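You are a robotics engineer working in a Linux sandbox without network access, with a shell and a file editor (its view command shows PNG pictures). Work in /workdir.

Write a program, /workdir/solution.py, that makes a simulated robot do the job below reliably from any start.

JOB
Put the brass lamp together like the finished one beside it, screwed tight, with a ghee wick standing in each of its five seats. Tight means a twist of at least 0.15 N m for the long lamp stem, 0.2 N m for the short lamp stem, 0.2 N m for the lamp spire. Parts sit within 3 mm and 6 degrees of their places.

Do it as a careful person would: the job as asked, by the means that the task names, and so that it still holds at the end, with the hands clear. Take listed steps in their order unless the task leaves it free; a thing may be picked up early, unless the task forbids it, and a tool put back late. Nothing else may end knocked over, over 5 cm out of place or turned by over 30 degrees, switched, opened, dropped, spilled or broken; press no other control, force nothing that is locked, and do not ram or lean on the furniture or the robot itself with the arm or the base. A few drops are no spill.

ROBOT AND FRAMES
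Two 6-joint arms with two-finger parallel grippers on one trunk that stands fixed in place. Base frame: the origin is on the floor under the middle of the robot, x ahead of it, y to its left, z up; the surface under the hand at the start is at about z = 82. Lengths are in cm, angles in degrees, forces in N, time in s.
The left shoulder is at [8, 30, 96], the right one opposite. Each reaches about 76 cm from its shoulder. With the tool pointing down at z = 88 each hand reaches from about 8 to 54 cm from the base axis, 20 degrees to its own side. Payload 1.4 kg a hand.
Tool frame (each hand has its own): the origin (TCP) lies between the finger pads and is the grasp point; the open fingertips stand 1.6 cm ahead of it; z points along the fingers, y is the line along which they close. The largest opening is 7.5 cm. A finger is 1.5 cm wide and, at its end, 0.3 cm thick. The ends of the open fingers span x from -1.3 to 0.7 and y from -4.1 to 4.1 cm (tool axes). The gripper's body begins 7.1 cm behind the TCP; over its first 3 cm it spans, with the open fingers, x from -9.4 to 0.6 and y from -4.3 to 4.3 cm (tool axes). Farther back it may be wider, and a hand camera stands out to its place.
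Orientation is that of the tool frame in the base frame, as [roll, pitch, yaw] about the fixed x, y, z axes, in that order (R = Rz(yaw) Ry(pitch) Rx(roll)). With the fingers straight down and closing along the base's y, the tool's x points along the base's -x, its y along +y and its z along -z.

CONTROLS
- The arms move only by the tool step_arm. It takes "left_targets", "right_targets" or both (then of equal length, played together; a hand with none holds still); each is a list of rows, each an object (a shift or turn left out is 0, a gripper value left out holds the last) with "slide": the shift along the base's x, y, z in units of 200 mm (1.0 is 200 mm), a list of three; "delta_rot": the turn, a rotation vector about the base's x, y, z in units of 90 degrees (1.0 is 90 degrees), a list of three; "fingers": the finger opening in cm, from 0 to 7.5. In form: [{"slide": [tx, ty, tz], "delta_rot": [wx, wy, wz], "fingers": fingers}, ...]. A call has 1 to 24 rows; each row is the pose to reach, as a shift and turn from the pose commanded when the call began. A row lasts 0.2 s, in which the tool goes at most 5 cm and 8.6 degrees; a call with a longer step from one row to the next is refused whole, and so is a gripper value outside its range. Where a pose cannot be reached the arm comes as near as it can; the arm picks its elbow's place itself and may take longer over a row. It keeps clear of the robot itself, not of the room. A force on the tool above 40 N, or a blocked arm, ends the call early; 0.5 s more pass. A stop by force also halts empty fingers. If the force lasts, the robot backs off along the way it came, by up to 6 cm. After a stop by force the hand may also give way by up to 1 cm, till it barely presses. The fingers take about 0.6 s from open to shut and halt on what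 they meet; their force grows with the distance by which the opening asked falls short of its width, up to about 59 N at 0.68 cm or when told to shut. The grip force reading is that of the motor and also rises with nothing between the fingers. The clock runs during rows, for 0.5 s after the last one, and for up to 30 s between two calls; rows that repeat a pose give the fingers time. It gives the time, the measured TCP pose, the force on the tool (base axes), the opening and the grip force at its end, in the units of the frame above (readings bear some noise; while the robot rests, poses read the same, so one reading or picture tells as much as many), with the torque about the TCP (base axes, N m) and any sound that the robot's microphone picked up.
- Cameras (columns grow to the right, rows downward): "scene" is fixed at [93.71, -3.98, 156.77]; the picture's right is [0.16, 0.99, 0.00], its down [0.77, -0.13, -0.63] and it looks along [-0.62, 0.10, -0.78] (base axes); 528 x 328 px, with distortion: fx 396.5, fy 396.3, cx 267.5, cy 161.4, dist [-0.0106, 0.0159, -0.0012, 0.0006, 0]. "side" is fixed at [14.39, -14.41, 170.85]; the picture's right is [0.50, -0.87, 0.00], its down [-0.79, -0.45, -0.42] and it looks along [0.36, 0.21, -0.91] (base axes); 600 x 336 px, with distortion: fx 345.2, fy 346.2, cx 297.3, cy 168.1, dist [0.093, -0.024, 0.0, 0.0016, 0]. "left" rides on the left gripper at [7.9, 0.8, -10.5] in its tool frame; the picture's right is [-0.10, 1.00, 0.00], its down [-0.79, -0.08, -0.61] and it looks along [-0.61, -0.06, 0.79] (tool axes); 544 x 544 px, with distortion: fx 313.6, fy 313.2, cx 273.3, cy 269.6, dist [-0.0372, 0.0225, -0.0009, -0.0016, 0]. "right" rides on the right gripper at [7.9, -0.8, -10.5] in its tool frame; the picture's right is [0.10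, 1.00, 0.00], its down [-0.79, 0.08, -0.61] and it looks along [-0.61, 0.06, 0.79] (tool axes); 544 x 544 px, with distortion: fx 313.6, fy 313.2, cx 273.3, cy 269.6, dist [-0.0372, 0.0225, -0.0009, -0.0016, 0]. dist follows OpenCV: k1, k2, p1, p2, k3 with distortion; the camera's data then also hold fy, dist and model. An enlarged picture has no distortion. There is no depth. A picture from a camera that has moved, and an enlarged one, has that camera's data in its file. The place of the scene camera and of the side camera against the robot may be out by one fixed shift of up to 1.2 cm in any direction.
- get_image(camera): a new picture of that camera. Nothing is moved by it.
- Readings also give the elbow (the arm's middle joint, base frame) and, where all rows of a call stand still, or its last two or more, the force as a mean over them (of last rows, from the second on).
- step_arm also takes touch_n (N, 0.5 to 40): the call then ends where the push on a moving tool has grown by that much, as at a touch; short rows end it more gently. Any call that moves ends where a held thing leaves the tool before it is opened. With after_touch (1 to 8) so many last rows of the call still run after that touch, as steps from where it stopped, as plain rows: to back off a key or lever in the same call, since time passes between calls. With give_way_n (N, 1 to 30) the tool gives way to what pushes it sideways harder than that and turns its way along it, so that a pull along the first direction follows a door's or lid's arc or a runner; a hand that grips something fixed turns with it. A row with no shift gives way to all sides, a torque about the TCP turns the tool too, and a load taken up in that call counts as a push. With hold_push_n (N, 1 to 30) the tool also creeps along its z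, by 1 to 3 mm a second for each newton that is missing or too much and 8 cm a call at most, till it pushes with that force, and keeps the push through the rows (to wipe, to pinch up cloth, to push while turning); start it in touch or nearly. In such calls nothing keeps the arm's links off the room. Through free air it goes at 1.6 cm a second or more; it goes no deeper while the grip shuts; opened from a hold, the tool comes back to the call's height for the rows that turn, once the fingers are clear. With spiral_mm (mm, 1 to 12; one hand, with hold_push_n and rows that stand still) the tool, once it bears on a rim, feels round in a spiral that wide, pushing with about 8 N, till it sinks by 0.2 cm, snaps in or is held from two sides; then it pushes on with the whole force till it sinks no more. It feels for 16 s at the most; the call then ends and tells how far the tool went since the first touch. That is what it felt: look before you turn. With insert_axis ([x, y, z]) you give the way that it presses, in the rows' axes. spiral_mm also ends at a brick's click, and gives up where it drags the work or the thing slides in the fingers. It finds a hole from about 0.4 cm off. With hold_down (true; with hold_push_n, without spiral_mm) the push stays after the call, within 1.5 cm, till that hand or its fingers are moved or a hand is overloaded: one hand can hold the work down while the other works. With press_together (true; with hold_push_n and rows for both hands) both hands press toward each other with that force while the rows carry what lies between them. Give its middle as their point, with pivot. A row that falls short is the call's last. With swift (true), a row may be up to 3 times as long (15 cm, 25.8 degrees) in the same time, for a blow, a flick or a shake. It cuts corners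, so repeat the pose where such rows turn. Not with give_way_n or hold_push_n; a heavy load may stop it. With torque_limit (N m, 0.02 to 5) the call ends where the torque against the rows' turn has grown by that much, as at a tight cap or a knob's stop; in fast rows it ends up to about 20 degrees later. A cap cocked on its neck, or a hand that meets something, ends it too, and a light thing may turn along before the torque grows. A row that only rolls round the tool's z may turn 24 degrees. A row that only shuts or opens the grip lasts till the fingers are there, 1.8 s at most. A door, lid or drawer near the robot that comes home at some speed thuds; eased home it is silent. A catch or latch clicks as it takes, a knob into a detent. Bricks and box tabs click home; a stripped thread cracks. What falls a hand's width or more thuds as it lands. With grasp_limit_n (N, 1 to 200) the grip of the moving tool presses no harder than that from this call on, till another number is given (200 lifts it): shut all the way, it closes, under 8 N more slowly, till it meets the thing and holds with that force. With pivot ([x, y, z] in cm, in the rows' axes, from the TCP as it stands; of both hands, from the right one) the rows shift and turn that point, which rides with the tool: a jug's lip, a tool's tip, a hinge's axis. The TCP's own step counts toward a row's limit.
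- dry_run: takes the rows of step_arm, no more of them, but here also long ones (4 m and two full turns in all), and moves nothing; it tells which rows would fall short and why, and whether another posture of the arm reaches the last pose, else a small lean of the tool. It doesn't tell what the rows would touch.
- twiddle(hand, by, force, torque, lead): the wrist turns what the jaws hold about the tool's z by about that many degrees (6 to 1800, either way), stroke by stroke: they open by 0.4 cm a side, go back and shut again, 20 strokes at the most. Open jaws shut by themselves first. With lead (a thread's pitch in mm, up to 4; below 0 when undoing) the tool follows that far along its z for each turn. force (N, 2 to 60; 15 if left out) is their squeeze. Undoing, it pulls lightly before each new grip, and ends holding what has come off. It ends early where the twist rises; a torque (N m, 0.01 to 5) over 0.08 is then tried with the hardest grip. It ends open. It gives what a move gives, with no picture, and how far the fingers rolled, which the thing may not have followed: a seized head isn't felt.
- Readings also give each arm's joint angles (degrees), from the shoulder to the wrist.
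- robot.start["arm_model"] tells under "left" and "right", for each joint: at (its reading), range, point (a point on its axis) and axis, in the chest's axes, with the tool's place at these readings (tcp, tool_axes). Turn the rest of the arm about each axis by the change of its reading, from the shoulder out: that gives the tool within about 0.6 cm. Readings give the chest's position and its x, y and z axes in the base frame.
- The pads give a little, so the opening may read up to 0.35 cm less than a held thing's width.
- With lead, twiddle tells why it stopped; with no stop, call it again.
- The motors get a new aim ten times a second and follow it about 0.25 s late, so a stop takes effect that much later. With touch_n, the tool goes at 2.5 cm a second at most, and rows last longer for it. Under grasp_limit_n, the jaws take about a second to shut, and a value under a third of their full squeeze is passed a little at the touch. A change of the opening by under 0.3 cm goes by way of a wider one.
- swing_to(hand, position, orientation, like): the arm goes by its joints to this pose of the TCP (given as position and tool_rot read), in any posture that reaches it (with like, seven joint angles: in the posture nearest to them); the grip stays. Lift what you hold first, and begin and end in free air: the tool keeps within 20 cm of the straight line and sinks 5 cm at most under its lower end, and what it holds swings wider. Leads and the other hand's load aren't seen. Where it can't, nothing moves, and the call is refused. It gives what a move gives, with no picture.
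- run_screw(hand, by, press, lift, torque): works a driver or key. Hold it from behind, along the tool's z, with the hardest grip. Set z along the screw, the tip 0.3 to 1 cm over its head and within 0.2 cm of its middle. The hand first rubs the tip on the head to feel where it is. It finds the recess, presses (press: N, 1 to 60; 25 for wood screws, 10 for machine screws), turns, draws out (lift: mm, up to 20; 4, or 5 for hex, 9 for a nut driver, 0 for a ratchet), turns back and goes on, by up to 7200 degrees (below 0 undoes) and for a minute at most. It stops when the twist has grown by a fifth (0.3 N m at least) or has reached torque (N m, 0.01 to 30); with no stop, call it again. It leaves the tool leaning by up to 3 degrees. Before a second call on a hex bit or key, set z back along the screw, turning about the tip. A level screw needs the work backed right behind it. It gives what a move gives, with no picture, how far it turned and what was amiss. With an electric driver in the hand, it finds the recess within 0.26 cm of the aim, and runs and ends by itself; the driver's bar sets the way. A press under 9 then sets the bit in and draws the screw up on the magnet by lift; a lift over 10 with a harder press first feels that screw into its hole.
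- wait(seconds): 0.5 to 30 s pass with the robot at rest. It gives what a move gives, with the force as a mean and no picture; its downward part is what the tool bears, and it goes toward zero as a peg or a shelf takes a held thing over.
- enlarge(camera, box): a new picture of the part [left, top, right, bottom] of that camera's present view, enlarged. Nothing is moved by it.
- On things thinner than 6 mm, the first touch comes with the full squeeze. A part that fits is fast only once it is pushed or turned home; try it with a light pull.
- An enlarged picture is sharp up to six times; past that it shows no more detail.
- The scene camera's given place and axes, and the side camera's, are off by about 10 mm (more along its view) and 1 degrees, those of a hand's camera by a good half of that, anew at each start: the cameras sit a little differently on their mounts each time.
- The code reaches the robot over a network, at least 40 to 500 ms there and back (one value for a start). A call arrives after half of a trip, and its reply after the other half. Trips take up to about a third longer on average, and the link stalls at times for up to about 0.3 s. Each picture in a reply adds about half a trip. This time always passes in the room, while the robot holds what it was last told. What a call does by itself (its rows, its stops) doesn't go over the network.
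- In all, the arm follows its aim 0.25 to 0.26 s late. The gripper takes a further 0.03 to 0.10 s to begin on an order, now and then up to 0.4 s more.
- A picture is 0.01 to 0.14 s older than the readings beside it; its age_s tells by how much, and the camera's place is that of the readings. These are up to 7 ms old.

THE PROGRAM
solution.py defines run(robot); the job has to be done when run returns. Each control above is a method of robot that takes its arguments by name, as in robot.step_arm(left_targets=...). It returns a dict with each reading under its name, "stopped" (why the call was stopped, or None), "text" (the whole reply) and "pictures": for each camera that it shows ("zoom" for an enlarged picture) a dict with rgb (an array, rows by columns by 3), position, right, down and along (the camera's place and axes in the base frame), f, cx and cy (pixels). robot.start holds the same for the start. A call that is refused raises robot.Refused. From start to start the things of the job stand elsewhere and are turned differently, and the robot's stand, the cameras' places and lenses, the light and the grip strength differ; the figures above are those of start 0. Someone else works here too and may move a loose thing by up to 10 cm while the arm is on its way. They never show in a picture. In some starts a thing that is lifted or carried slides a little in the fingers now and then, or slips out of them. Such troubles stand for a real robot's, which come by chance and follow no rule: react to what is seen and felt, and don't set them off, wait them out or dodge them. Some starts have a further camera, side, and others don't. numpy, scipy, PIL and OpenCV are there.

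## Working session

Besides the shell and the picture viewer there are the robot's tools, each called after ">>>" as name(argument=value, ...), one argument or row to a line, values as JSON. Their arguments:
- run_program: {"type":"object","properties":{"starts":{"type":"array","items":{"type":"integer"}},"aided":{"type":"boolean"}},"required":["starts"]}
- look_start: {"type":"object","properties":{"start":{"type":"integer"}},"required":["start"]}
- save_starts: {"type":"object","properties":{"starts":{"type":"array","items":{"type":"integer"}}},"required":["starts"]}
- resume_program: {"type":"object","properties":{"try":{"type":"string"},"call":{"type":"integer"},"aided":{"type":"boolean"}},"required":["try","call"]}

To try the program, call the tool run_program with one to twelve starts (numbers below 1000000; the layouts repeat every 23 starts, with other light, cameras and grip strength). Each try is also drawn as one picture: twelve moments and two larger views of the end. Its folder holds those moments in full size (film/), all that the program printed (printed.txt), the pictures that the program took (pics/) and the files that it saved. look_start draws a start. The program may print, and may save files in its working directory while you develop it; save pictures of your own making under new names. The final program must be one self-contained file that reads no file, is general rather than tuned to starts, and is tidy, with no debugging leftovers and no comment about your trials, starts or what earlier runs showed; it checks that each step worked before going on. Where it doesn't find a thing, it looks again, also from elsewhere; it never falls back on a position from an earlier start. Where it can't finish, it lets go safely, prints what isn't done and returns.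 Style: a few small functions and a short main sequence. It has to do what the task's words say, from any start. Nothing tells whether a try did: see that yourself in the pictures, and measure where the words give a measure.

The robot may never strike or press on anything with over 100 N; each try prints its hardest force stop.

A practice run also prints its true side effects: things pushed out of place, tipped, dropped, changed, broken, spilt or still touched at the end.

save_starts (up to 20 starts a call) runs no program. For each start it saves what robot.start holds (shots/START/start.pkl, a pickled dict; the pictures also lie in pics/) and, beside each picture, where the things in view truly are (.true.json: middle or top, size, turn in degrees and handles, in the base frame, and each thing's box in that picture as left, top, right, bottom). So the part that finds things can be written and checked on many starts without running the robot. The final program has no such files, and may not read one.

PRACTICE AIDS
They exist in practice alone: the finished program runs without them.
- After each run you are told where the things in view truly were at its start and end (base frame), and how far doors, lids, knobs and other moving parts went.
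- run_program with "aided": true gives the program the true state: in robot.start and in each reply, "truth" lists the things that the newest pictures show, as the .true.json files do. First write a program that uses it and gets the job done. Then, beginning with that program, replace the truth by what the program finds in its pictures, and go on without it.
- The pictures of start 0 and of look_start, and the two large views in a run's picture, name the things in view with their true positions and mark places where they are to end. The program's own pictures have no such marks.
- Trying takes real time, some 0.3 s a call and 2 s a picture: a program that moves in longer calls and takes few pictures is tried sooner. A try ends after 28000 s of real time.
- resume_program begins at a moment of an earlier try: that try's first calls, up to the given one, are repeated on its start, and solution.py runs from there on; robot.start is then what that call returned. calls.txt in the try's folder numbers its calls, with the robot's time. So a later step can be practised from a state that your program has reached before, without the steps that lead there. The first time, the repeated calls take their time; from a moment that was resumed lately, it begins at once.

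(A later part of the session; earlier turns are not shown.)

```bash
cd /workdir/dev && cat build.sh && ./build.sh && wc /workdir/solution.py && wc -l src/*.py && sed -n 1,420p /workdir/solution.py
```

```text
#!/bin/bash
cd /workdir/dev; cat src/[a-z]_*.py "$@" > /workdir/solution.py; python3 -c "import sys; sys.path.insert(0,'/workdir'); import solution"
 1736 10573 84789 /workdir/solution.py
  263 src/a_geometry.py
   60 src/b_parts.py
  196 src/c_vision.py
  178 src/d_arm.py
  208 src/e_scene.py
  273 src/f_find.py
  235 src/g_plan.py
  275 src/h_work.py
   48 src/i_main.py
 1736 total
import collections
import copy
import functools
import itertools

import cv2
import numpy as np
from scipy.optimize import least_squares
from scipy.spatial import ConvexHull, cKDTree
from scipy.spatial.transform import Rotation

UP = np.array([0.0, 0.0, 1.0])


class Trouble(Exception):
    """A step did not work."""


# ---------------------------------------------------------------- geometry (cm, degrees)

def norm(v):
    return np.sqrt(dot(v, v))


def unit(v):
    return v / np.maximum(norm(v), 1e-9)[..., None]


def dot(a, b):
    return np.einsum("...i,...i->...", a, b)


def turn(vector):
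    return Rotation.from_rotvec(vector, degrees=True).as_matrix()


def turn_vector(matrix):
    return Rotation.from_matrix(matrix).as_rotvec(degrees=True)


def turn_between(a, b):
    """The shortest turn, as a vector, that takes direction a to direction b."""
    axis = np.cross(a, b)
    return unit(axis) * np.degrees(np.arctan2(norm(axis), a @ b))


def bearing(v):
    return np.degrees(np.arctan2(v[1], v[0]))


def pose(place=(0, 0, 0), axes=np.eye(3)):
    T = np.eye(4)
    T[:3, :3], T[:3, 3] = axes, place
    return T


def inverse(T):
    return pose(-T[:3, 3] @ T[:3, :3], T[:3, :3].T)


def outer(T, points):
    return np.asarray(points, float) @ T[:3, :3].T + T[:3, 3]


def inner(T, points):
    return (points - T[:3, 3]) @ T[:3, :3]


def moved(T, shift=(0, 0, 0), by=(0, 0, 0), about=None):
    """Pose T turned about a point (its own origin by default), then shifted."""
    about = T[:3, 3] if about is None else about
    R = turn(by)
    return pose(about + R @ (T[:3, 3] - about) + shift, R @ T[:3, :3])


def difference(goal, T):
    return goal[:3, 3] - T[:3, 3], turn_vector(goal[:3, :3] @ T[:3, :3].T)


def ring(r, z, angles):
    return np.stack(np.broadcast_arrays(r * np.cos(angles), r * np.sin(angles), z), -1)


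def joined(rows):
    return tuple(np.concatenate(column) for column in zip(*rows))


class Lathe:
    """A turned solid, given by its (radius, height) profile with the material on the left."""

    def __init__(self, *profile):
        self.profile = np.array(profile, float)
        self.start, self.span = self.profile[:-1], np.diff(self.profile, axis=0)
        self.normal = unit(self.span[:, ::-1] * [1, -1])
        counts = np.ceil(norm(self.span) / 0.16).astype(int)
        self.band = np.repeat(np.arange(len(counts)), counts)
        share = np.concatenate([(np.arange(n) + 0.5) / n for n in counts])
        self.flank = self.start[self.band] + share[:, None] * self.span[self.band]
        counts = np.minimum(self.start[:, 0] * 36, 120).astype(int)
        self.corner = np.repeat(np.arange(len(counts)), counts)
        self.angle = np.concatenate([np.linspace(0, 2 * np.pi, n, endpoint=False) for n in counts])
        self.skin = np.vstack([ring(r, z, np.linspace(0, 2 * np.pi, 2 + int(7 * r))) for r, z in
                               [*self.start, *self.flank[::7]]])

    def flank_edges(self, eye):
        (r, z), (nr, nz) = self.flank.T, self.normal[self.band].T
        cosine = (nr * r + nz * (z - eye[2])) / (nr * norm(eye[:2]) + 1e-9)
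        seen = np.tile(np.flatnonzero(abs(cosine) < 0.97), 2)
        sign = np.repeat([1, -1], len(seen) // 2)
        angle = np.arctan2(eye[1], eye[0]) + sign * np.arccos(cosine[seen])
        return ring(r[seen], z[seen], angle), ring(nr[seen], nz[seen], angle), np.ones(len(seen), bool)

    def corner_edges(self, eye):
        points = ring(*self.start[self.corner].T, self.angle)
        before, after = self.normal[self.corner - 1], self.normal[self.corner]
        facing = [dot(ring(*n.T, self.angle), eye - points) > 0 for n in (before, after)]
        convex = before[:, 0] * after[:, 1] > before[:, 1] * after[:, 0]
        rim = (facing[0] != facing[1]) & convex
        seen = rim | (facing[0] & facing[1] & (dot(before, after) < 0.72))
        across = unit(np.cross(ring(1, 0, self.angle + np.pi / 2), eye - points))
        across *= np.where(dot(across, ring(*(before + after).T, self.angle)) < 0, -1, 1)[:, None]
        return points[seen], across[seen], rim[seen]

    def edges(self, eye):
        """Edge points as seen from eye, their outward directions, and which lie on a silhouette."""
        return joined([self.flank_edges(eye), self.corner_edges(eye)])

    def hides(self, points, eye):
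        p, d = points, unit(eye - points)
        nr, nz = self.normal.T
        level = dot(self.normal, self.start) - nz * p[:, 2:]
        a = nr ** 2 * (1 - d[:, 2:] ** 2) - (nz * d[:, 2:]) ** 2 + 1e-12
        b = nr ** 2 * dot(p[:, :2], d[:, :2])[:, None] + level * nz * d[:, 2:]
        c = nr ** 2 * dot(p[:, :2], p[:, :2])[:, None] - level ** 2
        root = np.sqrt(np.maximum(b * b - a * c, 0))
        t = np.stack([-b - root, -b + root]) / a
        hit = p[:, None] + t[..., None] * d[:, None]
        off = np.stack([np.hypot(hit[..., 0], hit[..., 1]), hit[..., 2]], -1) - self.start
        share = dot(off, self.span) / dot(self.span, self.span)
        real = (abs(dot(off, self.normal)) < 1e-3) & (abs(share - 0.5) <= 0.5)
        return (real & (t > 0.12) & (t < norm(eye - points)[:, None])).any((0, 2))


class Block:
    """A convex solid, given by its corners; its edges are not looked for."""

    def __init__(self, corners):
        self.skin = np.array(corners, float)
        self.planes = np.unique(ConvexHull(self.skin).equations.round(5), axis=0)

    def edges(self, eye):
        return np.zeros((0, 3)), np.zeros((0, 3)), np.zeros(0, bool)

    def distance(self, points):
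        return (self.planes[:, :3] @ points.T + self.planes[:, 3:]).max(0)

    def hides(self, points, eye):
        height = points @ self.planes[:, :3].T + self.planes[:, 3]
        slope = (eye - points) @ self.planes[:, :3].T + 1e-12
        enter = np.where(slope < 0, -height / slope, 0).max(1)
        leave = np.where(slope > 0, -height / slope, 1).min(1)
        return np.maximum(enter, 0) < np.minimum(leave, 1)


class Wire:
    """A thin edge through the given points; outward is away from inside, which is yellower if golden."""

    def __init__(self, points, inside, golden=True):
        points = np.array(points, float)
        length = np.r_[0, np.cumsum(norm(np.diff(points, axis=0)))]
        self.skin = np.stack([np.interp(np.arange(0, length[-1], 0.15), length, x) for x in points.T], 1)
        self.along, self.inside, self.golden = np.gradient(self.skin, axis=0), np.array(inside, float), golden

    def edges(self, eye):
        across = unit(np.cross(self.along, eye - self.skin))
        across *= np.sign(dot(across, self.skin - self.inside).sum())
        steps = norm(np.gradient(unit(self.skin - eye), axis=0))
        _, even = np.unique(np.cumsum(steps) // np.quantile(steps, 0.8), return_index=True)
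        return self.skin[even], across[even], np.full(len(even), self.golden)

    def hides(self, points, eye):
        return np.zeros(len(points), bool)


def box(xs, ys, zs):
    return Block(list(itertools.product(xs, ys, zs)))


class Thing:
    """A rigid thing at pose T, made of (solid, offset) pieces."""

    def __init__(self, kind, T, pieces=None, held_by=None):
        self.kind, self.T, self.pieces, self.held_by = kind, T, pieces or PIECES[kind], held_by

    @property
    def place(self):
        return self.T[:3, 3]

    @property
    def axis(self):
        return self.T[:3, 2]

    @property
    def tilt(self):
        return np.degrees(np.arctan2(norm(self.axis[:2]), self.axis[2]))

    @property
    def leans(self):
        return self.tilt > 12

    @property
    def lies(self):
        return self.tilt > 50

    @property
    def grip(self):
        return self.held_by or (LYING_GRIP if self.lies else GRIP)[self.kind]

    @property
    def bottom(self):
        return self.skin()[:, 2].min()

    @property
    def is_raised(self):
        return self.bottom > COUNTER + 2

    @property
    def is_round(self):
        return all(isinstance(solid, Lathe) for solid, _ in self.pieces)

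    def is_over_brass(self, others):
        return any(other.kind in ("dish", "lamp") and 1.5 < norm((self.at(1) - other.place)[:2]) < 6.5 for other in others)

    def placed(self, T):
        return Thing(self.kind, T, self.pieces)

    def at(self, height):
        return self.place + height * self.axis

    def skin(self):
        return outer(self.T, np.vstack([solid.skin + offset for solid, offset in self.pieces]))

    def edges(self, eye):
        rows = [(offset, *solid.edges(inner(self.T, eye) - offset)) for solid, offset in self.pieces]
        points, across, rim = joined([(p + offset, a, r) for offset, p, a, r in rows])
        return outer(self.T, points), across @ self.T[:3, :3].T, rim

    def hides(self, points, eye):
        points, eye = inner(self.T, points), inner(self.T, eye)
        rays, hidden = unit(points - eye), np.zeros(len(points), bool)
        for solid, offset in self.pieces:
            middle, radius = bounds(solid)
            toward = middle + offset - eye
            near = ~hidden & (toward @ toward - (rays @ toward) ** 2 < radius ** 2)
            if near.any():
                hidden[near] = solid.hides(points[near] - offset, eye - offset)
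        return hidden


@functools.cache
def bounds(solid):
    middle = (solid.skin.min(0) + solid.skin.max(0)) / 2
    return middle, norm(solid.skin - middle).max() + 0.1


# ---------------------------------------------------------------- the parts

COUNTER, BOARD_THICKNESS, BOARD_HALF = 82.0, 0.9, np.array([14.0, 12.5])
ORIGIN = np.zeros(3)
SEATS = ring(4.62, 0.62, np.radians(np.arange(0, 360, 72)))
SPOUT = np.arange(-13, 14.0)
SHAPES = {
    "foot": Lathe((0, 0), (5.58, 0), (5.58, .31), (5.2, .4), (5.1, .83), (3.41, 1.28), (3.27, 1.61),
                  (2.04, 2.1), (1.55, 2.8), (1.68, 2.95), (1.58, 3.14), (.38, 3.14), (.38, 4.15),
                  (.24, 4.4), (0, 4.4)),
    "long stem": Lathe((0, 0), (1.47, 0), (1.47, .3), (1.15, .86), (1.27, 1.23), (1.69, 1.81), (1.81, 2.31),
                       (1.86, 2.84), (1.77, 3.2), (1.28, 4.09), (1.04, 4.78), (.93, 5.63), (1.31, 5.92),
                       (.97, 6.6), (1.4, 6.97), (.37, 6.97), (.37, 9.51), (.24, 9.7), (0, 9.7)),
    "collar": Lathe((.5, 0), (1.53, 0), (2.55, .33), (2.65, .58), (2.59, 1.11), (1.34, 1.5), (.59, 1.5), (.5, 0)),
    "short stem": Lathe((0, 0), (1.37, 0), (1.37, .31), (1.04, .72), (1.27, 1.45), (1.26, 2.73), (.97, 3.54),
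                        (1.17, 4.14), (1.44, 4.46), (1.8, 4.71), (.39, 4.71), (.39, 8.28), (.23, 8.6), (0, 8.6)),
    "dish": Lathe((.43, 0), (4.19, 0), (6.35, .65), (6.92, 1.65), (6.59, 1.65), (6.01, .65), (1.23, .65),
                  (1.23, 2.6), (.43, 2.6), (.43, 0)),
    "spire": Lathe((0, 0), (1.24, 0), (1.24, .32), (.88, .69), (1.36, 1.45), (1.52, 2.04), (1.52, 2.88),
                   (1.35, 3.27), (.83, 4.08), (.57, 4.58), (.73, 5.05), (.65, 5.3), (.39, 5.8), (.09, 7), (0, 7)),
    "wick": Lathe((0, 0), (1.05, 0), (1.05, 1.3), (.38, 1.94), (.29, 1.94), (.1, 3.22), (0, 3.22)),
    "seat": Lathe((1.46, 0), (1.36, .33), (1.27, 0), (1.46, 0)),
}
PIECES = {kind: [(shape, ORIGIN)] for kind, shape in SHAPES.items()}
PIECES["dish"] += [(SHAPES["seat"], seat) for seat in SEATS]
PIECES["dish"] += [(Wire(ring(6.92 + 1.38 * np.exp(-(SPOUT / 6.3) ** 2), 1.68, np.radians(SPOUT + a)), (0, 0, 1.68)),
                    ORIGIN) for a in range(0, 360, 72)]
CORNERS = BOARD_HALF * [(1, 1), (-1, 1), (-1, -1), (1, -1), (1, 1)]
PIECES["board"] = [(Wire(np.c_[CORNERS, [z] * 5], BOARD_THICKNESS / 2 * UP), ORIGIN) for z in (0, BOARD_THICKNESS)]
PIECES["board"] += [(box(*CORNERS[::2].T, (0, BOARD_THICKNESS - 0.25)), ORIGIN)]

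# Height of each part's underside in the lamp, from the bottom up.
LEVEL = {"long stem": 3.2, "collar": 10.22, "short stem": 11.74, "dish": 16.56, "spire": 19.18}
WICK_PLACES = [tuple(seat + (LEVEL["dish"] + 0.04) * UP) for seat in SEATS]
STEPS = [(kind, (0, 0, LEVEL[kind])) for kind in LEVEL] + [("wick", place) for place in WICK_PLACES]
THREADED, THREAD_LENGTH = ("long stem", "short stem", "spire"), 0.6
# Where a part is gripped: above its underside and ahead of the TCP; its width there; its weight and the
# squeeze (N); and by how much the open fingers are wider. A standing wick is taken by its tip.
Grip = collections.namedtuple("Grip", "height depth width weight squeeze play", defaults=(200, 2.2))
GRIP = {"long stem": Grip(2.6, 0.1, 3.7, 4.0), "collar": Grip(1.1, 0.95, 5.3, 2.0),
        "short stem": Grip(4.65, 0.3, 3.6, 2.0), "dish": Grip(2.05, 0.7, 2.45, 6.5),
        "spire": Grip(2.4, 0.2, 3.05, 2.0), "wick": Grip(3.05, 0.85, 0.55, 0.0, 6, 1.4)}
GRIP["lamp"] = GRIP["spire"]._replace(height=LEVEL["spire"] + GRIP["spire"].height)
LYING_GRIP = GRIP | {"short stem": Grip(2.0, 0.95, 2.8, 2.0), "wick": Grip(1.0, 0.95, 2.1, 0.0, 6, 1.1)}
# The tilts at which a part can come to rest.
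TILTS = {"long stem": (0, 97), "short stem": (0, 84), "spire": (0, 85, 109), "wick": (0, 30, 90, 117)}


def resting_place(kind, place):
    """Where a part comes to rest on the lamp before any screwing."""
    return place + THREAD_LENGTH * (kind in THREADED) * UP


def lamp_pieces(steps):
    return PIECES["foot"] + [(solid, offset + place) for kind, place in steps for solid, offset in PIECES[kind]]


PIECES["finished lamp"] = lamp_pieces(STEPS)


# ---------------------------------------------------------------- fitting shapes to pictures

SEEN = 0.3  # share of its outline that a thing must show


class Camera:
    def __init__(self, T):
        self.T = T


def given_pose(picture):
    axes = np.array([picture[key] for key in ("right", "down", "along")]).T
    return pose(picture["position"], Rotation.from_matrix(axes).as_matrix())


def packed(image):
    """The image in whole hundredths, which takes half the memory."""
    return np.rint(100 * image).astype(np.int16)


def sample(packed_image, pixels):
    rows = np.array_split(pixels.astype(np.float32).reshape(len(pixels), -1, 2), 1 + len(pixels) // 30000)
    values = np.concatenate([cv2.remap(packed_image, part, None, cv2.INTER_LINEAR) for part in rows])
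    return values.reshape(pixels.shape[:-1] + packed_image.shape[2:]) * np.float32(0.01)


class View:
    """A picture without distortion, its camera, and the robot's links that may hide things in it."""

    def __init__(self, picture, camera, links=()):
        self.camera, self.links, self.rgb = camera, list(links), picture["rgb"]
        self.f, self.centre = picture["f"], np.array([picture["cx"], picture["cy"]])
        self.size, self.fields = np.array(self.rgb.shape[1::-1]), {}
        if "dist" in picture:
            lens, ideal = (np.array([[self.f, 0, self.centre[0]], [0, fy, self.centre[1]], [0, 0, 1]])
                           for fy in (picture["fy"], self.f))
            grid = cv2.initUndistortRectifyMap(lens, np.array(picture["dist"], float), None, ideal,
                                               self.rgb.shape[1::-1], cv2.CV_32FC1)
            self.rgb = cv2.remap(self.rgb, *grid, cv2.INTER_CUBIC, borderMode=cv2.BORDER_REPLICATE)
        r, g, b = cv2.GaussianBlur(self.rgb.astype(np.float32), (0, 0), 0.9).transpose(2, 0, 1)
        yellow, red = (g - b) / (r + 25), (r - g) / (r + 25)
        self.gold = np.clip((yellow - np.maximum(0.8 * red, 0.08) + np.maximum(yellow - 0.3, 0) - 0.04) / 0.24, 0, 1)
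        tone = np.dstack([0.2 * (r + g + b), 0.5 * (r + g) - b, r - g])
        self.slopes = [packed(cv2.Sobel(tone, -1, *order, scale=1 / 8)) for order in ((1, 0), (0, 1))]

    @property
    def eye(self):
        return self.camera.T[:3, 3]

    def project(self, points):
        p = inner(self.camera.T, points)
        return self.centre + self.f * p[..., :2] / np.maximum(p[..., 2:], 0.1)

    def shows(self, points, things=()):
        pixels = self.project(points)
        seen = ((pixels > 3) & (pixels < self.size - 4)).all(1)
        for thing in [*self.links, *things]:
            if seen.any():
                seen[seen] = ~thing.hides(points[seen], self.eye)
        return seen

    def edges(self, thing, others=()):
        """The thing's edge points in sight; their outward directions in space and in pixels a cm."""
        points, across, rim = thing.edges(self.eye)
        seen = self.shows(points + 0.015 * across, {thing, *others})
        points, across = points[seen], across[seen]
        return points, across, (self.project(points + 0.01 * across) - self.project(points)) * 100, rim[seen]

    def outline(self, thing):
        """Some points of the thing's silhouette, in the picture or not, and their outward directions in it."""
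        points, across, rim = thing.edges(self.eye)
        some = np.flatnonzero(rim)[::1 + rim.sum() // 150]
        some = some[~thing.hides(points[some] + 0.015 * across[some], self.eye)]
        return points[some], self.project(points[some] + 0.01 * across[some]) - self.project(points[some])

    def is_golden(self, points):
        return sample(packed(cv2.dilate(self.gold, np.ones((9, 9)))), self.project(points)) > 0.5

    def field(self, blur):
        """Blurred maps of the edges' direction and of the way in which the picture turns golden."""
        if blur not in self.fields:
            self.fields = dict(list(self.fields.items())[-1:])
            gx, gy = (slope * np.float32(0.01) for slope in self.slopes)
            xx, yy, xy = dot(gx, gx), dot(gy, gy), dot(gx, gy)
            lines = cv2.GaussianBlur(np.dstack([xx - yy, 2 * xy]) / (xx + yy + 9)[..., None], (0, 0), blur)
            rise = np.dstack(np.gradient(cv2.GaussianBlur(self.gold, (0, 0), blur))[::-1]) * blur * 2.5
            self.fields[blur] = packed(np.dstack([lines, rise / np.sqrt(dot(rise, rise) + 0.15)[..., None]]))
        return self.fields[blur]

    def agreement(self, points, outward, rim, blur):
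        """How well each of many placings of the same edge points suits the picture, point by point."""
        x, y = unit(outward).T
        return dot(sample(self.field(blur), self.project(points)), np.c_[x * x - y * y, 2 * x * y, -x * rim, -y * rim])

    def offsets(self, points, outward, rim, reach):
```

```bash
sed -n 420,905p /workdir/solution.py
```

```text
    def offsets(self, points, outward, rim, reach):
        """Pixels from each edge point to the best edge within reach, and how clear that edge is."""
        steps, across = np.arange(-reach - 1, reach + 2), unit(outward)[:, None, None]
        along = across[..., ::-1] * [1, -1]
        grid = self.project(points)[:, None, None] + steps[:, None, None] * across + np.c_[[-1.5, 0, 1.5]] * along
        slope = np.stack([sample(s, grid).mean(2) for s in self.slopes], -1)
        crossing = dot(slope, across)
        strength = norm(crossing)
        value = np.maximum(strength - norm(dot(slope, along)) - 0.5 * rim[:, None] * crossing[..., 1], 0)
        peak = (strength[:, 1:-1] >= strength[:, :-2]) & (strength[:, 1:-1] > strength[:, 2:])
        score = peak * (value / (value + 6) * np.exp(-0.5 * (steps / reach) ** 2))[:, 1:-1]
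        rows, best = np.arange(len(points)), score.argmax(1)
        a, b, c = (strength[rows, best + k] for k in range(3))
        return steps[best + 1] + np.clip(0.5 * (a - c) / np.minimum(a - 2 * b + c, -1e-6), -0.5, 0.5), score[rows, best]


def search(views, things, mover, spread, blurs=(8, 8, 6, 4, 3, 2), others=()):
    """Coarse fit: moves a thing or a camera, within spread (shift, turn), to where the outlines agree best."""
    rng, spread = np.random.default_rng(0), np.array(spread, float)
    start, best, cover = mover.T, np.zeros(6), np.eye(6)
    yellower = not (mover in things and mover.is_over_brass(others))
    for blur in blurs:
        trials = np.vstack([best, rng.multivariate_normal(best, cover, 1200)])
        poses = np.tile(start, (len(trials), 1, 1))
        poses[:, :3, :3] = turn((trials * spread)[:, 3:]) @ start[:3, :3]
        poses[:, :3, 3] += (trials * spread)[:, :3]
        change = poses @ inverse(mover.T) if mover in things else mover.T @ np.linalg.inv(poses)
        scores = [np.zeros((len(trials), 1))]
        for view in views:
            points, _, outward, rim = joined([view.edges(thing, others) for thing in things])
            some = rng.permutation(np.flatnonzero(rim | ~rim.any()))[:300]
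            if len(some):
                placed = points[some] @ change[:, :3, :3].transpose(0, 2, 1) + change[:, None, :3, 3]
                scores.append(view.agreement(placed, outward[some], rim[some] & yellower, blur))
        top = trials[np.argsort(0.002 * dot(trials, trials) - np.hstack(scores).mean(1))[:30]]
        best, cover = top[:5].mean(0), 1.2 * np.cov(top.T) + 4e-4 * np.eye(6)
        mover.T = moved(start, *np.split(best * spread, 2))


def refine(views, things, free, reaches=(6, 4, 3, 2, 2), others=(), expected=()):
    """Fine fit of all in free, a dict from thing or camera to its spread about its expected or present pose."""
    spread = np.maximum(np.concatenate(list(free.values())), 1e-4)
    total = np.ravel([difference(mover.T, dict(expected).get(mover, mover.T)) for mover in free])
    for reach in reaches:
        normal, pull = np.diag(spread ** -2.0), -total / spread ** 2
        for view, thing in itertools.product(views, things):
            if thing not in free and view.camera not in free:
                continue
            points, across, outward, rim = view.edges(thing, [*things, *others])
            if len(points) < 8:
                continue
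            off, clear = view.offsets(points, outward, rim, reach)
            weight = clear / (1 + (off / (0.35 * reach)) ** 2) * np.where(rim, 1, 0.5) / reach ** 2
            slope = np.hstack([((mover is thing) - (mover is view.camera)) * norm(outward)[:, None]
                               * np.c_[across, np.radians(np.cross(points - mover.T[:3, 3], across))] for mover in free])
            normal += slope.T @ (slope * weight[:, None])
            pull += slope.T @ (off * weight)
        step = np.linalg.solve(normal, pull)
        total += step
        for mover, change in zip(free, step.reshape(-1, 2, 3)):
            mover.T = moved(mover.T, *change)


def hits(views, thing, others=()):
    """For each point of the thing's outline that is in sight, whether it lies on an edge."""
    found = [np.zeros(0, bool)]
    for view in views:
        points, _, outward, rim = view.edges(thing, others)
        if rim.any():
            off, clear = view.offsets(points[rim], outward[rim], rim[rim], 4)
            found.append((clear > 0.25) & (abs(off) < 0.9 + 0.035 * norm(outward[rim])))
    return np.concatenate(found)


def match(views, thing, others=()):
    found = hits(views, thing, others)
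    return found.sum() / max(len(found), 25)


def evidence(views, thing, others=()):
    """How strongly the pictures speak for the thing; standing upright is taken to be likelier."""
    return (hits(views, thing, others) - (0.5 if thing.lies else 0.4)).sum()


def fit(views, things, mover, error, others):
    """Fits a thing or a camera from where it is expected and, unless that suits well, from ever wider searches."""
    start, results = mover.T, []
    for blurs, widening, enough in (((), 1, 0.72), ((8, 6, 4, 3, 2), 1, 0.72), ((4, 3, 2), 1, 0.45), ((14, 10, 8, 6, 4, 3, 2), 3, 0)):
        mover.T = start
        search(views, things, mover, widening * error, blurs, others)
        refine(views, things, {mover: error}, (6, 4, 3, 2), others)
        found = np.concatenate([hits(views, thing, others) for thing in things])
        results.append(((found - 0.3).sum(), found.sum() / max(len(found), 1), mover.T))
        _, share, mover.T = max(results, key=lambda result: result[0])
        if share >= enough:
            break


def spread(shift, tilt, lift=None, spin=0):
    return np.array([shift, shift, shift if lift is None else lift, tilt, tilt, spin], float)


# ---------------------------------------------------------------- the arms

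JOINT_LOW, JOINT_HIGH = np.array([-140, -88, 28, -88, -88, -118]), np.array([140, 118, 172, 88, 88, 118])
JOINT_PLACES = [(0, 0, 0), (2, 0, 0), (0, 0, 26.4), (-6, 0, 24.5), (0, 0, 7.4), (0, 0, 0)]
JOINT_AXES = np.array([(0, 0, 1), (0, 1, 0), (0, 1, 0), (0, 1, 0), (-1, 0, 0), (0, 0, 1)])
STIFFNESS = np.radians([80, 80, 80, 11, 11, 11])  # N m a degree
FRICTION_LAG = np.array([0.2, 0.08, 0.6, 0.4, 0.5, 0.35])  # degrees, without load
MOST_TRIM = np.array([0.6, 0.8, 0.8, 2, 1.5, 1])
MOST_LEAD = 8.5  # degrees; a joint that falls much shorter of its aim counts as blocked
WRIST_TO_TOOL = np.array([4.4, 0, 16.63])
SHUT, WIDE_OPEN = 0.22, 7.5
FINGER_OUTLINE = np.array([(-4.6, 0, -4.1), (-2.1, 0, -0.3), (-0.6, 0, 1.5), (0.52, 0, 1.53), (0.57, 0.27, 1.54),
                           (0.58, 0.75, -1.18), (0.57, 1.42, -2.78), (0.67, 2.22, -4.96), (0.66, 2.51, -6.44)])
# Cross-sections of a finger: z, least x, thickness.
FINGER_SECTIONS = [(1.6, -0.6, 0.3), (-1.2, -2.7, 0.8), (-5.0, -5.4, 2.25), (-7.1, -9.4, 2.6)]
FINGERS = {side: [(Block([(x, side * y, z) for z, back, thick in pair for x in (back, 0.65) for y in (0, thick)]), ORIGIN)
                  for pair in itertools.pairwise(FINGER_SECTIONS)] for side in (1, -1)}
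PALM = [(box((-10, 1.3), (-4.8, 4.8), (-10.3, -7.1)), ORIGIN), (box((-7.4, -1.4), (-3, 3), (-20, -10)), ORIGIN)]
# Points on the trunk's beam and round the arm's own base, from the left shoulder.
BODY = np.vstack([[(x, y, -9.7) for x in (0, 3.5, 7, 10.3) for y in range(-72, 13)],
                  *(ring(5.6, z, np.arange(0, 6.2, 0.25)) for z in range(-9, 4))])
LINKS = {1: box((-4, 4), (-4.5, 4.5), (0, 30)), 2: box((-9.5, 0), (-4, 4), (0, 28)), 3: box((-10, 3.5), (-4.5, 4.5), (-3, 11))}


def link_poses(q):
    """The poses of the six links and of the tool, from the shoulder."""
    steps = [pose(place, axes) for place, axes in zip(JOINT_PLACES, turn(JOINT_AXES * q[:, None]))]
    return list(itertools.accumulate([*steps, pose(WRIST_TO_TOOL)], np.matmul))


def solve_joints(T):
    """Joint angles for a tool pose given from the shoulder; out of reach, the elbow comes out straight."""
    wrist, z = outer(T, -WRIST_TO_TOOL), T[:3, 2]
    out = unit(wrist * [1, 1, 0])
    side = np.array([-out[1], out[0], 0])
    hand = np.arctan2(z[2], z @ out)
    r, h = wrist @ out - 2 - 7.4 * np.cos(hand), wrist[2] - 7.4 * np.sin(hand)
    upper = np.arctan2(h, r) + np.arccos(min(1, (r * r + h * h + 60.71) / (52.8 * np.hypot(r, h))))
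    fore = np.arctan2(h - 26.4 * np.sin(upper), r - 26.4 * np.cos(upper)) - np.arctan2(6, 24.5)
    return np.degrees([np.arctan2(out[1], out[0]), np.pi / 2 - upper, upper - fore, fore - hand,
                       np.arcsin(z @ side), np.arctan2(T[:3, 0] @ side, T[:3, 1] @ side)])


def leeway(q):
    """Degrees to the nearest end of a joint's range; those of a nearly straight elbow count half."""
    return min(((q - JOINT_LOW) / (1, 1, 2, 1, 1, 1)).min(), (JOINT_HIGH - q).min())


def tool_axes(heading, lean):
    """Fingers that point down, leaning by lean toward heading, and close level."""
    return turn(heading * UP) @ turn([0, 180 - lean, 0])


class Arm:
    """One arm, with what the pictures have told of the difference between its readings and the truth."""

    def __init__(self, robot, name):
        self.robot, self.name, self.side = robot, name, 1 if name == "left" else -1
        self.shoulder, self.zeros, self.tip = pose((6, 30 * self.side, 96)), np.zeros(6), np.eye(4)
        self.load, self.hold, self.has_moved = None, None, False
        self.note(robot.start)
        self.aim, self.miss, self.trim, self.lift = self.q, 0, 0, 0
        self.mount = Camera(inverse(self.T) @ given_pose(robot.start["pictures"][name]))
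        lens = [(x, y, z) for x in (-1.4, 1.4) for y in (-1.4, 1.4) for z in (-2.6, 0.2)]
        stalk = [(x, 0.6 * self.side + y, z + dz) for x, z in ((-2, -13), (8, -12)) for y in (-.9, .9) for dz in (-1, 1)]
        self.housing = [(Block(outer(self.mount.T, lens)), ORIGIN), (Block(stalk), ORIGIN)]

    def note(self, reply):
        axes = Rotation.from_euler("xyz", reply[self.name + "_tool_rot"], degrees=True).as_matrix()
        self.q = solve_joints(pose(np.subtract(reply[self.name + "_position"], (6, 30 * self.side, 96)), axes))
        self.width, self.squeeze, self.moment = (reply[self.name + key] for key in ("_width", "_grasp_force", "_moment"))
        if self.load:
            self.load.T = self.T @ self.hold

    @property
    def T(self):
        return self.pose_at(self.q)

    @property
    def trail(self):
        """The shift and the turn from the pose that is aimed at to the one that is read."""
        return difference(link_poses(self.q)[-1], link_poses(self.aim)[-1])

    def pose_at(self, q):
        return self.shoulder @ link_poses(q + self.zeros)[-1] @ self.tip

    def joints_for(self, T):
        return solve_joints(inverse(self.shoulder) @ T @ inverse(self.tip)) - self.zeros

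    def heading_to(self, point):
        return bearing(point - self.shoulder[:3, 3])

    def links(self, q=None, width=None):
        """The two fingers, the palm, the camera and the arm's links."""
        poses = [self.shoulder @ T for T in link_poses((self.q if q is None else q) + self.zeros)]
        tool, half = poses[-1] @ self.tip, (self.width if width is None else width) / 2
        return ([Thing("finger", tool @ pose((0, side * half, 0)), FINGERS[side]) for side in FINGERS]
                + [Thing("palm", tool, PALM), Thing("camera", tool, self.housing)]
                + [Thing("link", poses[i], [(LINKS[i], ORIGIN)]) for i in LINKS])

    def calibrate(self, joints, views):
        """Fits the joints' zeros and the shoulder's pose to the hand's views taken at these joint angles."""
        sights = [(q, view.camera.T @ inverse(self.mount.T)) for q, view in zip(joints, views)]
        prior = np.array([0.7, 0.7, 0.7, 4, 4, 4, 2.5, 2.5, 1, 0.6, 0.6, 1.2])

        def misfit(x):
            self.zeros, self.shoulder = x[:6], pose(x[6:9] + (6, 30 * self.side, 96), turn(x[9:]))
            errors = [np.concatenate(difference(T, self.pose_at(q))) / spread(0.1, 0.2, spin=0.2) for q, T in sights]
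            return np.concatenate([x / prior, *errors])

        return abs(misfit(least_squares(misfit, np.zeros(12), loss="soft_l1", f_scale=2).x)).max()

    def sag(self, q):
        """By how much the soft joints must be led for the hand to push upward with self.lift newtons."""
        *links, tool = link_poses(q)
        levers = [np.cross(T[:3, :3] @ axis, (tool - T)[:3, 3])[2] for T, axis in zip(links, JOINT_AXES)]
        lead = self.lift * np.array(levers) / 100 / STIFFNESS
        return lead / max(1, abs(lead).max() / MOST_LEAD)

    def lag(self, q):
        """By how much each joint trails its aim through friction, which grows with its load."""
        return FRICTION_LAG + 0.11 * abs(self.sag(q)) + 0.016 * norm(link_poses(q)[-1][:2, 3]) * np.eye(6)[1]

    def send(self, aims, width=None, **options):
        """Sets the fingers, then plays joint aims, one a row."""
        aims, self.has_moved = aims if width is None else [self.aim, *aims], True
        for first in range(0, len(aims), 24):
            rows = []
            for aim in aims[first:first + 24]:
                shift, by = difference(link_poses(aim)[-1], link_poses(self.aim)[-1])
                rows.append({"slide": (shift / 20).round(6).tolist(), "delta_rot": (by / 90).round(6).tolist()})
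            if width is not None:
                rows[0]["fingers"] = float(np.clip(width, 0, WIDE_OPEN))
            reply = self.robot.step_arm(**{self.name + "_targets": rows}, **options)
            self.aim = aim
            self.note(reply)
            if reply["stopped"] or "out of reach" in reply["text"]:
                self.aim, self.miss, self.trim = self.q, 0, 0
                raise Trouble(f"the {self.name} arm did not get there: {reply['stopped'] or 'out of reach'}")

    def follow(self, path, pace=1.0, rest=0, lead=1.0, **options):
        """Goes through joint angles, aiming ahead of friction and load."""
        aims, reached, sense = [self.aim], self.q, np.zeros(6)
        for q in path:
            turns = abs(q - reached) > 0.1
            sense, reached = np.where(turns, np.sign(q - reached), sense), np.where(turns, q, reached)
            aim = np.clip(reached + self.sag(q) + self.trim + lead * sense * self.lag(q), JOINT_LOW - 1, JOINT_HIGH + 1)
            steps = itertools.pairwise(link_poses(between)[-1] for between in np.linspace(aims[-1], aim, 13))
            rate = max(max(norm(shift) / 4, norm(by) / 8) for shift, by in itertools.starmap(difference, steps))
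            aims += list(np.linspace(aims[-1], aim, 2 + int(12 * rate / pace))[1:])
        self.send(aims[1:] + aims[-1:] * rest, **options)
        self.miss = reached - self.q

    def glide(self, T, **options):
        """Goes straight toward a pose, as far as the joints allow."""
        start, (shift, by) = self.T, difference(T, self.T)
        shares = np.linspace(0, 1, 2 + int(max(norm(shift) / 2, norm(by) / 7.4)))[1:]
        path = [self.joints_for(moved(start, s * shift, s * by)) for s in shares]
        self.follow([q for q in path if leeway(q) > -1], **options)

    def settle(self, T, within=0.15, point=ORIGIN):
        """Corrects the free hand's pose till this point of the tool is within so much of where T has it."""
        for attempt in range(12):
            if norm((outer(T, point) - outer(self.T, point)) / within) < 1 + attempt / 10 and norm(difference(T, self.T)[1]) < 1.3:
                break
            self.trim = np.clip(self.trim + self.miss / (2 + attempt / 2), -MOST_TRIM, MOST_TRIM)
            self.glide(T, pace=0.5, lead=0.62)

    def relax(self):
        """Aims at where the arm is, so that it neither pushes nor lifts."""
        self.lift = self.trim = 0
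        self.follow([self.q])

    def dip(self, depth):
        """Lowers the hand from the shoulder alone, so that no other joint can swerve it."""
        self.follow([self.q + np.degrees(depth / norm(link_poses(self.q)[-1][:2, 3])) * np.eye(6)[1]], pace=0.12)


# ---------------------------------------------------------------- the scene: looking and moving in it

class Scene:
    def __init__(self, robot):
        self.robot, self.things, self.board = robot, [], Thing("board", pose())
        self.left, self.right = self.arms = Arm(robot, "left"), Arm(robot, "right")
        self.lenses = robot.start["pictures"]
        self.camera = Camera(given_pose(self.lenses["scene"]))
        self.done, self.zone, self.home = [], None, None

    @property
    def to_do(self):
        return [step for step in STEPS if step not in self.done]

    @property
    def lost(self):
        """The kinds of which things are missing."""
        needed = collections.Counter(["finished lamp", "lamp"] + [kind for kind, _ in self.to_do])
        return list(needed - collections.Counter(thing.kind for thing in self.things))

    @property
    def loose(self):
        return [thing for thing in self.things if thing.kind in SHAPES]

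    @property
    def lamp(self):
        return self.any("lamp")[0]

    def any(self, kind):
        if not self.all(kind):
            raise Trouble(f"the {kind} was not found")
        return self.all(kind)

    def book(self, step, is_done):
        self.done = [other for other in self.done if other != step] + [step] * bool(is_done)
        self.lamp.pieces = lamp_pieces(self.done)

    def other(self, arm):
        return self.right if arm is self.left else self.left

    def all(self, kind):
        return [thing for thing in self.things if thing.kind == kind]

    def without(self, *things):
        return [thing for thing in self.things if thing not in things]

    def changed(self, gone, *new):
        """The scene as it would be without some things and with others."""
        future = copy.copy(self)
        future.things = [*self.without(*gone), *new]
        return future

    def board_distance(self, points):
        """How far outside the board's edge the points lie; negative over the board."""
        return (abs(inner(self.board.T, points)[..., :2]) - BOARD_HALF).max(-1)

    def ground(self, points, margin=0.0):
        return COUNTER + BOARD_THICKNESS * (self.board_distance(points) < margin)

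    def links(self, camera=None):
        return [link for arm in self.arms for link in arm.links() if (arm.name, link.kind) != (camera, "camera")]

    def hand_view(self, arm):
        picture, arm.tip = self.robot.get_image(camera=arm.name)["pictures"][arm.name], np.eye(4)
        return View(picture, Camera(arm.T @ arm.mount.T), self.links(arm.name))

    def enlarged(self, name, frame):
        return self.robot.enlarge(camera=name, box=[round(edge) for edge in frame])["pictures"]["zoom"]

    def mosaic(self):
        """The scene camera's whole view, pieced together from nine enlargements."""
        lens = self.lenses["scene"]
        size = np.array(lens["rgb"].shape[1::-1])
        whole = {key: 3 * lens[key] + (key != "f") for key in ("f", "cx", "cy")}
        whole["rgb"] = cv2.resize(lens["rgb"], None, fx=3, fy=3)
        for corner in itertools.product((0, 0.325, 0.65), repeat=2):
            tile = self.enlarged("scene", np.r_[size * corner, size * corner + size * 0.35])
            scale = whole["f"] / tile["f"]
            shift = [whole[key] - scale * tile[key] for key in ("cx", "cy")]
            cv2.warpAffine(tile["rgb"], np.c_[scale * np.eye(2), shift], (3 * size).tolist(), whole["rgb"],
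                           borderMode=cv2.BORDER_TRANSPARENT)
        return View(whole, self.camera, self.links())

    def close_ups(self, point, radius, arm):
        """Enlarged views of a point from the scene camera and from this arm's, where they have it in sight."""
        views = []
        for name, T in (("scene", self.camera.T), (arm.name, arm.T @ arm.mount.T)):
            lens, (x, y, depth) = self.lenses[name], inner(T, point)
            size = np.array(lens["rgb"].shape[1::-1])
            pixel = np.array([lens["cx"], lens["cy"]]) + lens["f"] * np.array([x, y]) / max(depth, 1)
            half = size * np.clip(lens["f"] * radius / depth / size[1], 1 / 12, 0.5)
            if (abs(pixel - size / 2) < size / 2).all():
                middle = np.clip(pixel, half, size - half)
                views.append(View(self.enlarged(name, np.r_[middle - half, middle + half]), Camera(T), self.links(name)))
        return views


class Room:
    """What an arm must keep clear of: the counter, all things but those worked on, the trunk and the other arm (parked for work)."""

    def __init__(self, scene, arm, *work):
        self.scene, self.arm, other = scene, arm, scene.other(arm)
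        links = other.links(other.joints_for(watch_pose(other)) if work else None)
        points = np.vstack([thing.skin() for thing in scene.without(arm.load, *work) + links])
        if work:
            points = points[(norm(points - work[0].place) > 5.5) | (points[:, 2] > work[0].bottom + 0.6)]
        self.points, self.tree = points, cKDTree(points)

    def gaps(self, q, width=None):
        """How far the arm and its load are from everything, but for the fingers from the counter; and that."""
        links, gap = self.arm.links(q, width), 6.0
        body = outer(links[2].T @ inverse(link_poses(q)[-1]), BODY * (1, self.arm.side, 1))
        for link, points in [*itertools.product(links, [self.points]), *itertools.product(links[:4], [body])]:
            near = inner(link.T, points[norm(points - link.place) < (17 if link.kind == "finger" else 33)])
            gap = min(gap, *(solid.distance(near).min(initial=gap) for solid, _ in link.pieces))
        if self.arm.load:
            load = Thing(self.arm.load.kind, self.arm.pose_at(q) @ self.arm.hold)
            gap = min(gap, self.tree.query(load.skin(), distance_upper_bound=6)[0].min() - 0.3)
        heights = [(skin[:, 2] - self.scene.ground(skin, 0.2)).min() for skin in map(Thing.skin, links[:4])]
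        return min(gap, *heights[2:]), min(heights[:2])


def travel(scene, arm, T, width=None):
    """Takes the hand to a pose by the shortest way round the things that is clear."""
    room, ends, arm.trim = Room(scene, arm), (arm.T, T), 0

    def stations(end):
        back = unit((arm.shoulder - end)[:3, 3] * [1, 1, 0])
        shifts = list(itertools.product((0, 5, 11, 17), (0, 8, 16, 24), (0, -9, 9))) @ np.array([UP, back, np.cross(UP, back)])
        own, *more = (arm.joints_for(moved(end, shift)) for shift in shifts)
        return [tuple(own)] + [tuple(q) for q in more if leeway(q) > 2 and gap(tuple(q)) > 1.8]

    @functools.cache
    def gap(q):
        return min(room.gaps(np.array(q), width))

    def need(q, berth):
        """The gap to keep; near an end it need not be wider than it is there."""
        near = [berth * norm(difference(arm.pose_at(q), end)[0]) / 8.4 for end in ends]
        return min(berth, max(gap(first[0]), near[0]), max(gap(last[0]), near[1])) - 0.3

    @functools.cache
    def is_clear(a, b, berth):
        return all(gap(tuple(q)) >= need(q, berth) for q in np.linspace(b, a, 3 + int(abs(np.subtract(a, b)).max() / 2.5)))

    first, last = map(stations, ends)
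    ways = [list(dict.fromkeys([first[0], a, b, last[0]])) for a in first for b in last]
    for berth, way in itertools.product((2.1, 0.8), sorted(ways, key=lambda way: norm(np.diff(way, axis=0)).sum())):
        if leeway(np.array(last[0])) > 0 and all(is_clear(a, b, berth) for a, b in itertools.pairwise(way)):
            return arm.follow(np.repeat(way, 2, axis=0)[1:], pace=berth / (3 if arm.load else 2.1), width=width)
    raise Trouble(f"the {arm.name} arm has no clear way")


def reach_pose(arm, direction, distance, height, heading, lean):
    place = arm.shoulder[:3, 3] * [1, 1, 0] + ring(distance, height, np.radians(direction))
    return pose(place, tool_axes(direction + heading, lean))


def watch_pose(arm):
    return reach_pose(arm, -10 * arm.side, 21, 104, -48 * arm.side, 55)


def park(scene, arm):
    """Draws the hand back to where its camera watches the work."""
    if norm(difference(watch_pose(arm), arm.T)[0]) > 2:
        travel(scene, arm, watch_pose(arm), WIDE_OPEN)
        arm.relax()


def leave_start(scene, arm):
    """Lifts the hand over the parts by the freest way, which may begin with a step from under the finished lamp's dish."""
    room, start = Room(scene, arm), arm.T

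    def way(step):
        shifts = [*np.linspace(0, step, 2 + int(norm(step)))[1:], *np.linspace(step, (*step[:2], 9), 6)[1:]]
        return [arm.joints_for(moved(start, shift)) for shift in shifts]

    def risk(step):
        return sum(np.exp(-2 * room.gaps(q)[0]) + 9 * (leeway(q) < 0) for q in way(step)) + 0.005 * norm(step)

    steps = [step for r in (2, 5, 8) for rise in (0.3, 3) for step in ring(r, rise, np.radians(range(0, 360, 30)))]
    arm.follow(way(min([0.3 * UP, *steps], key=risk)), pace=0.5)


def look(scene, arm, free, close_to=None):
    """Corrects the hand's pose and those of the free things, the first above all, by its picture and by close-ups of a point."""
    views = [scene.hand_view(arm)] + ([] if close_to is None else scene.close_ups(close_to, 8, scene.other(arm)))
    marks, eye = scene.without(arm.load) + [scene.board], views[0].camera
    cameras = {view.camera: spread(0.3, 0.1, spin=0.1) for view in views} | {eye: spread(0.22, 0.4, spin=0.4)}
    expected = {camera: camera.T for camera in cameras}
    for view in views:
        fit([view], marks, view.camera, cameras[view.camera], scene.things)
    if arm.load:
        arm.load.T = eye.T @ inverse(arm.mount.T) @ arm.hold
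    for thing in list(free)[:1]:
        fit(views, [thing], thing, free[thing], scene.things)
    refine(views, scene.things + [scene.board], cameras | free, expected=expected)
    arm.tip = inverse(arm.T) @ eye.T @ inverse(arm.mount.T)
    if arm.load:
        arm.hold = inverse(arm.T) @ arm.load.T
        if abs(outer(arm.hold, arm.load.grip.height * UP)[1]) > 0.6:
            raise Trouble(f"the {arm.load.kind} is not between the fingers")
    for thing in list(free)[:1]:
        if match(views, thing, scene.things) < SEEN:
            raise Trouble(f"the {thing.kind} is not where it was expected")
    return views
```

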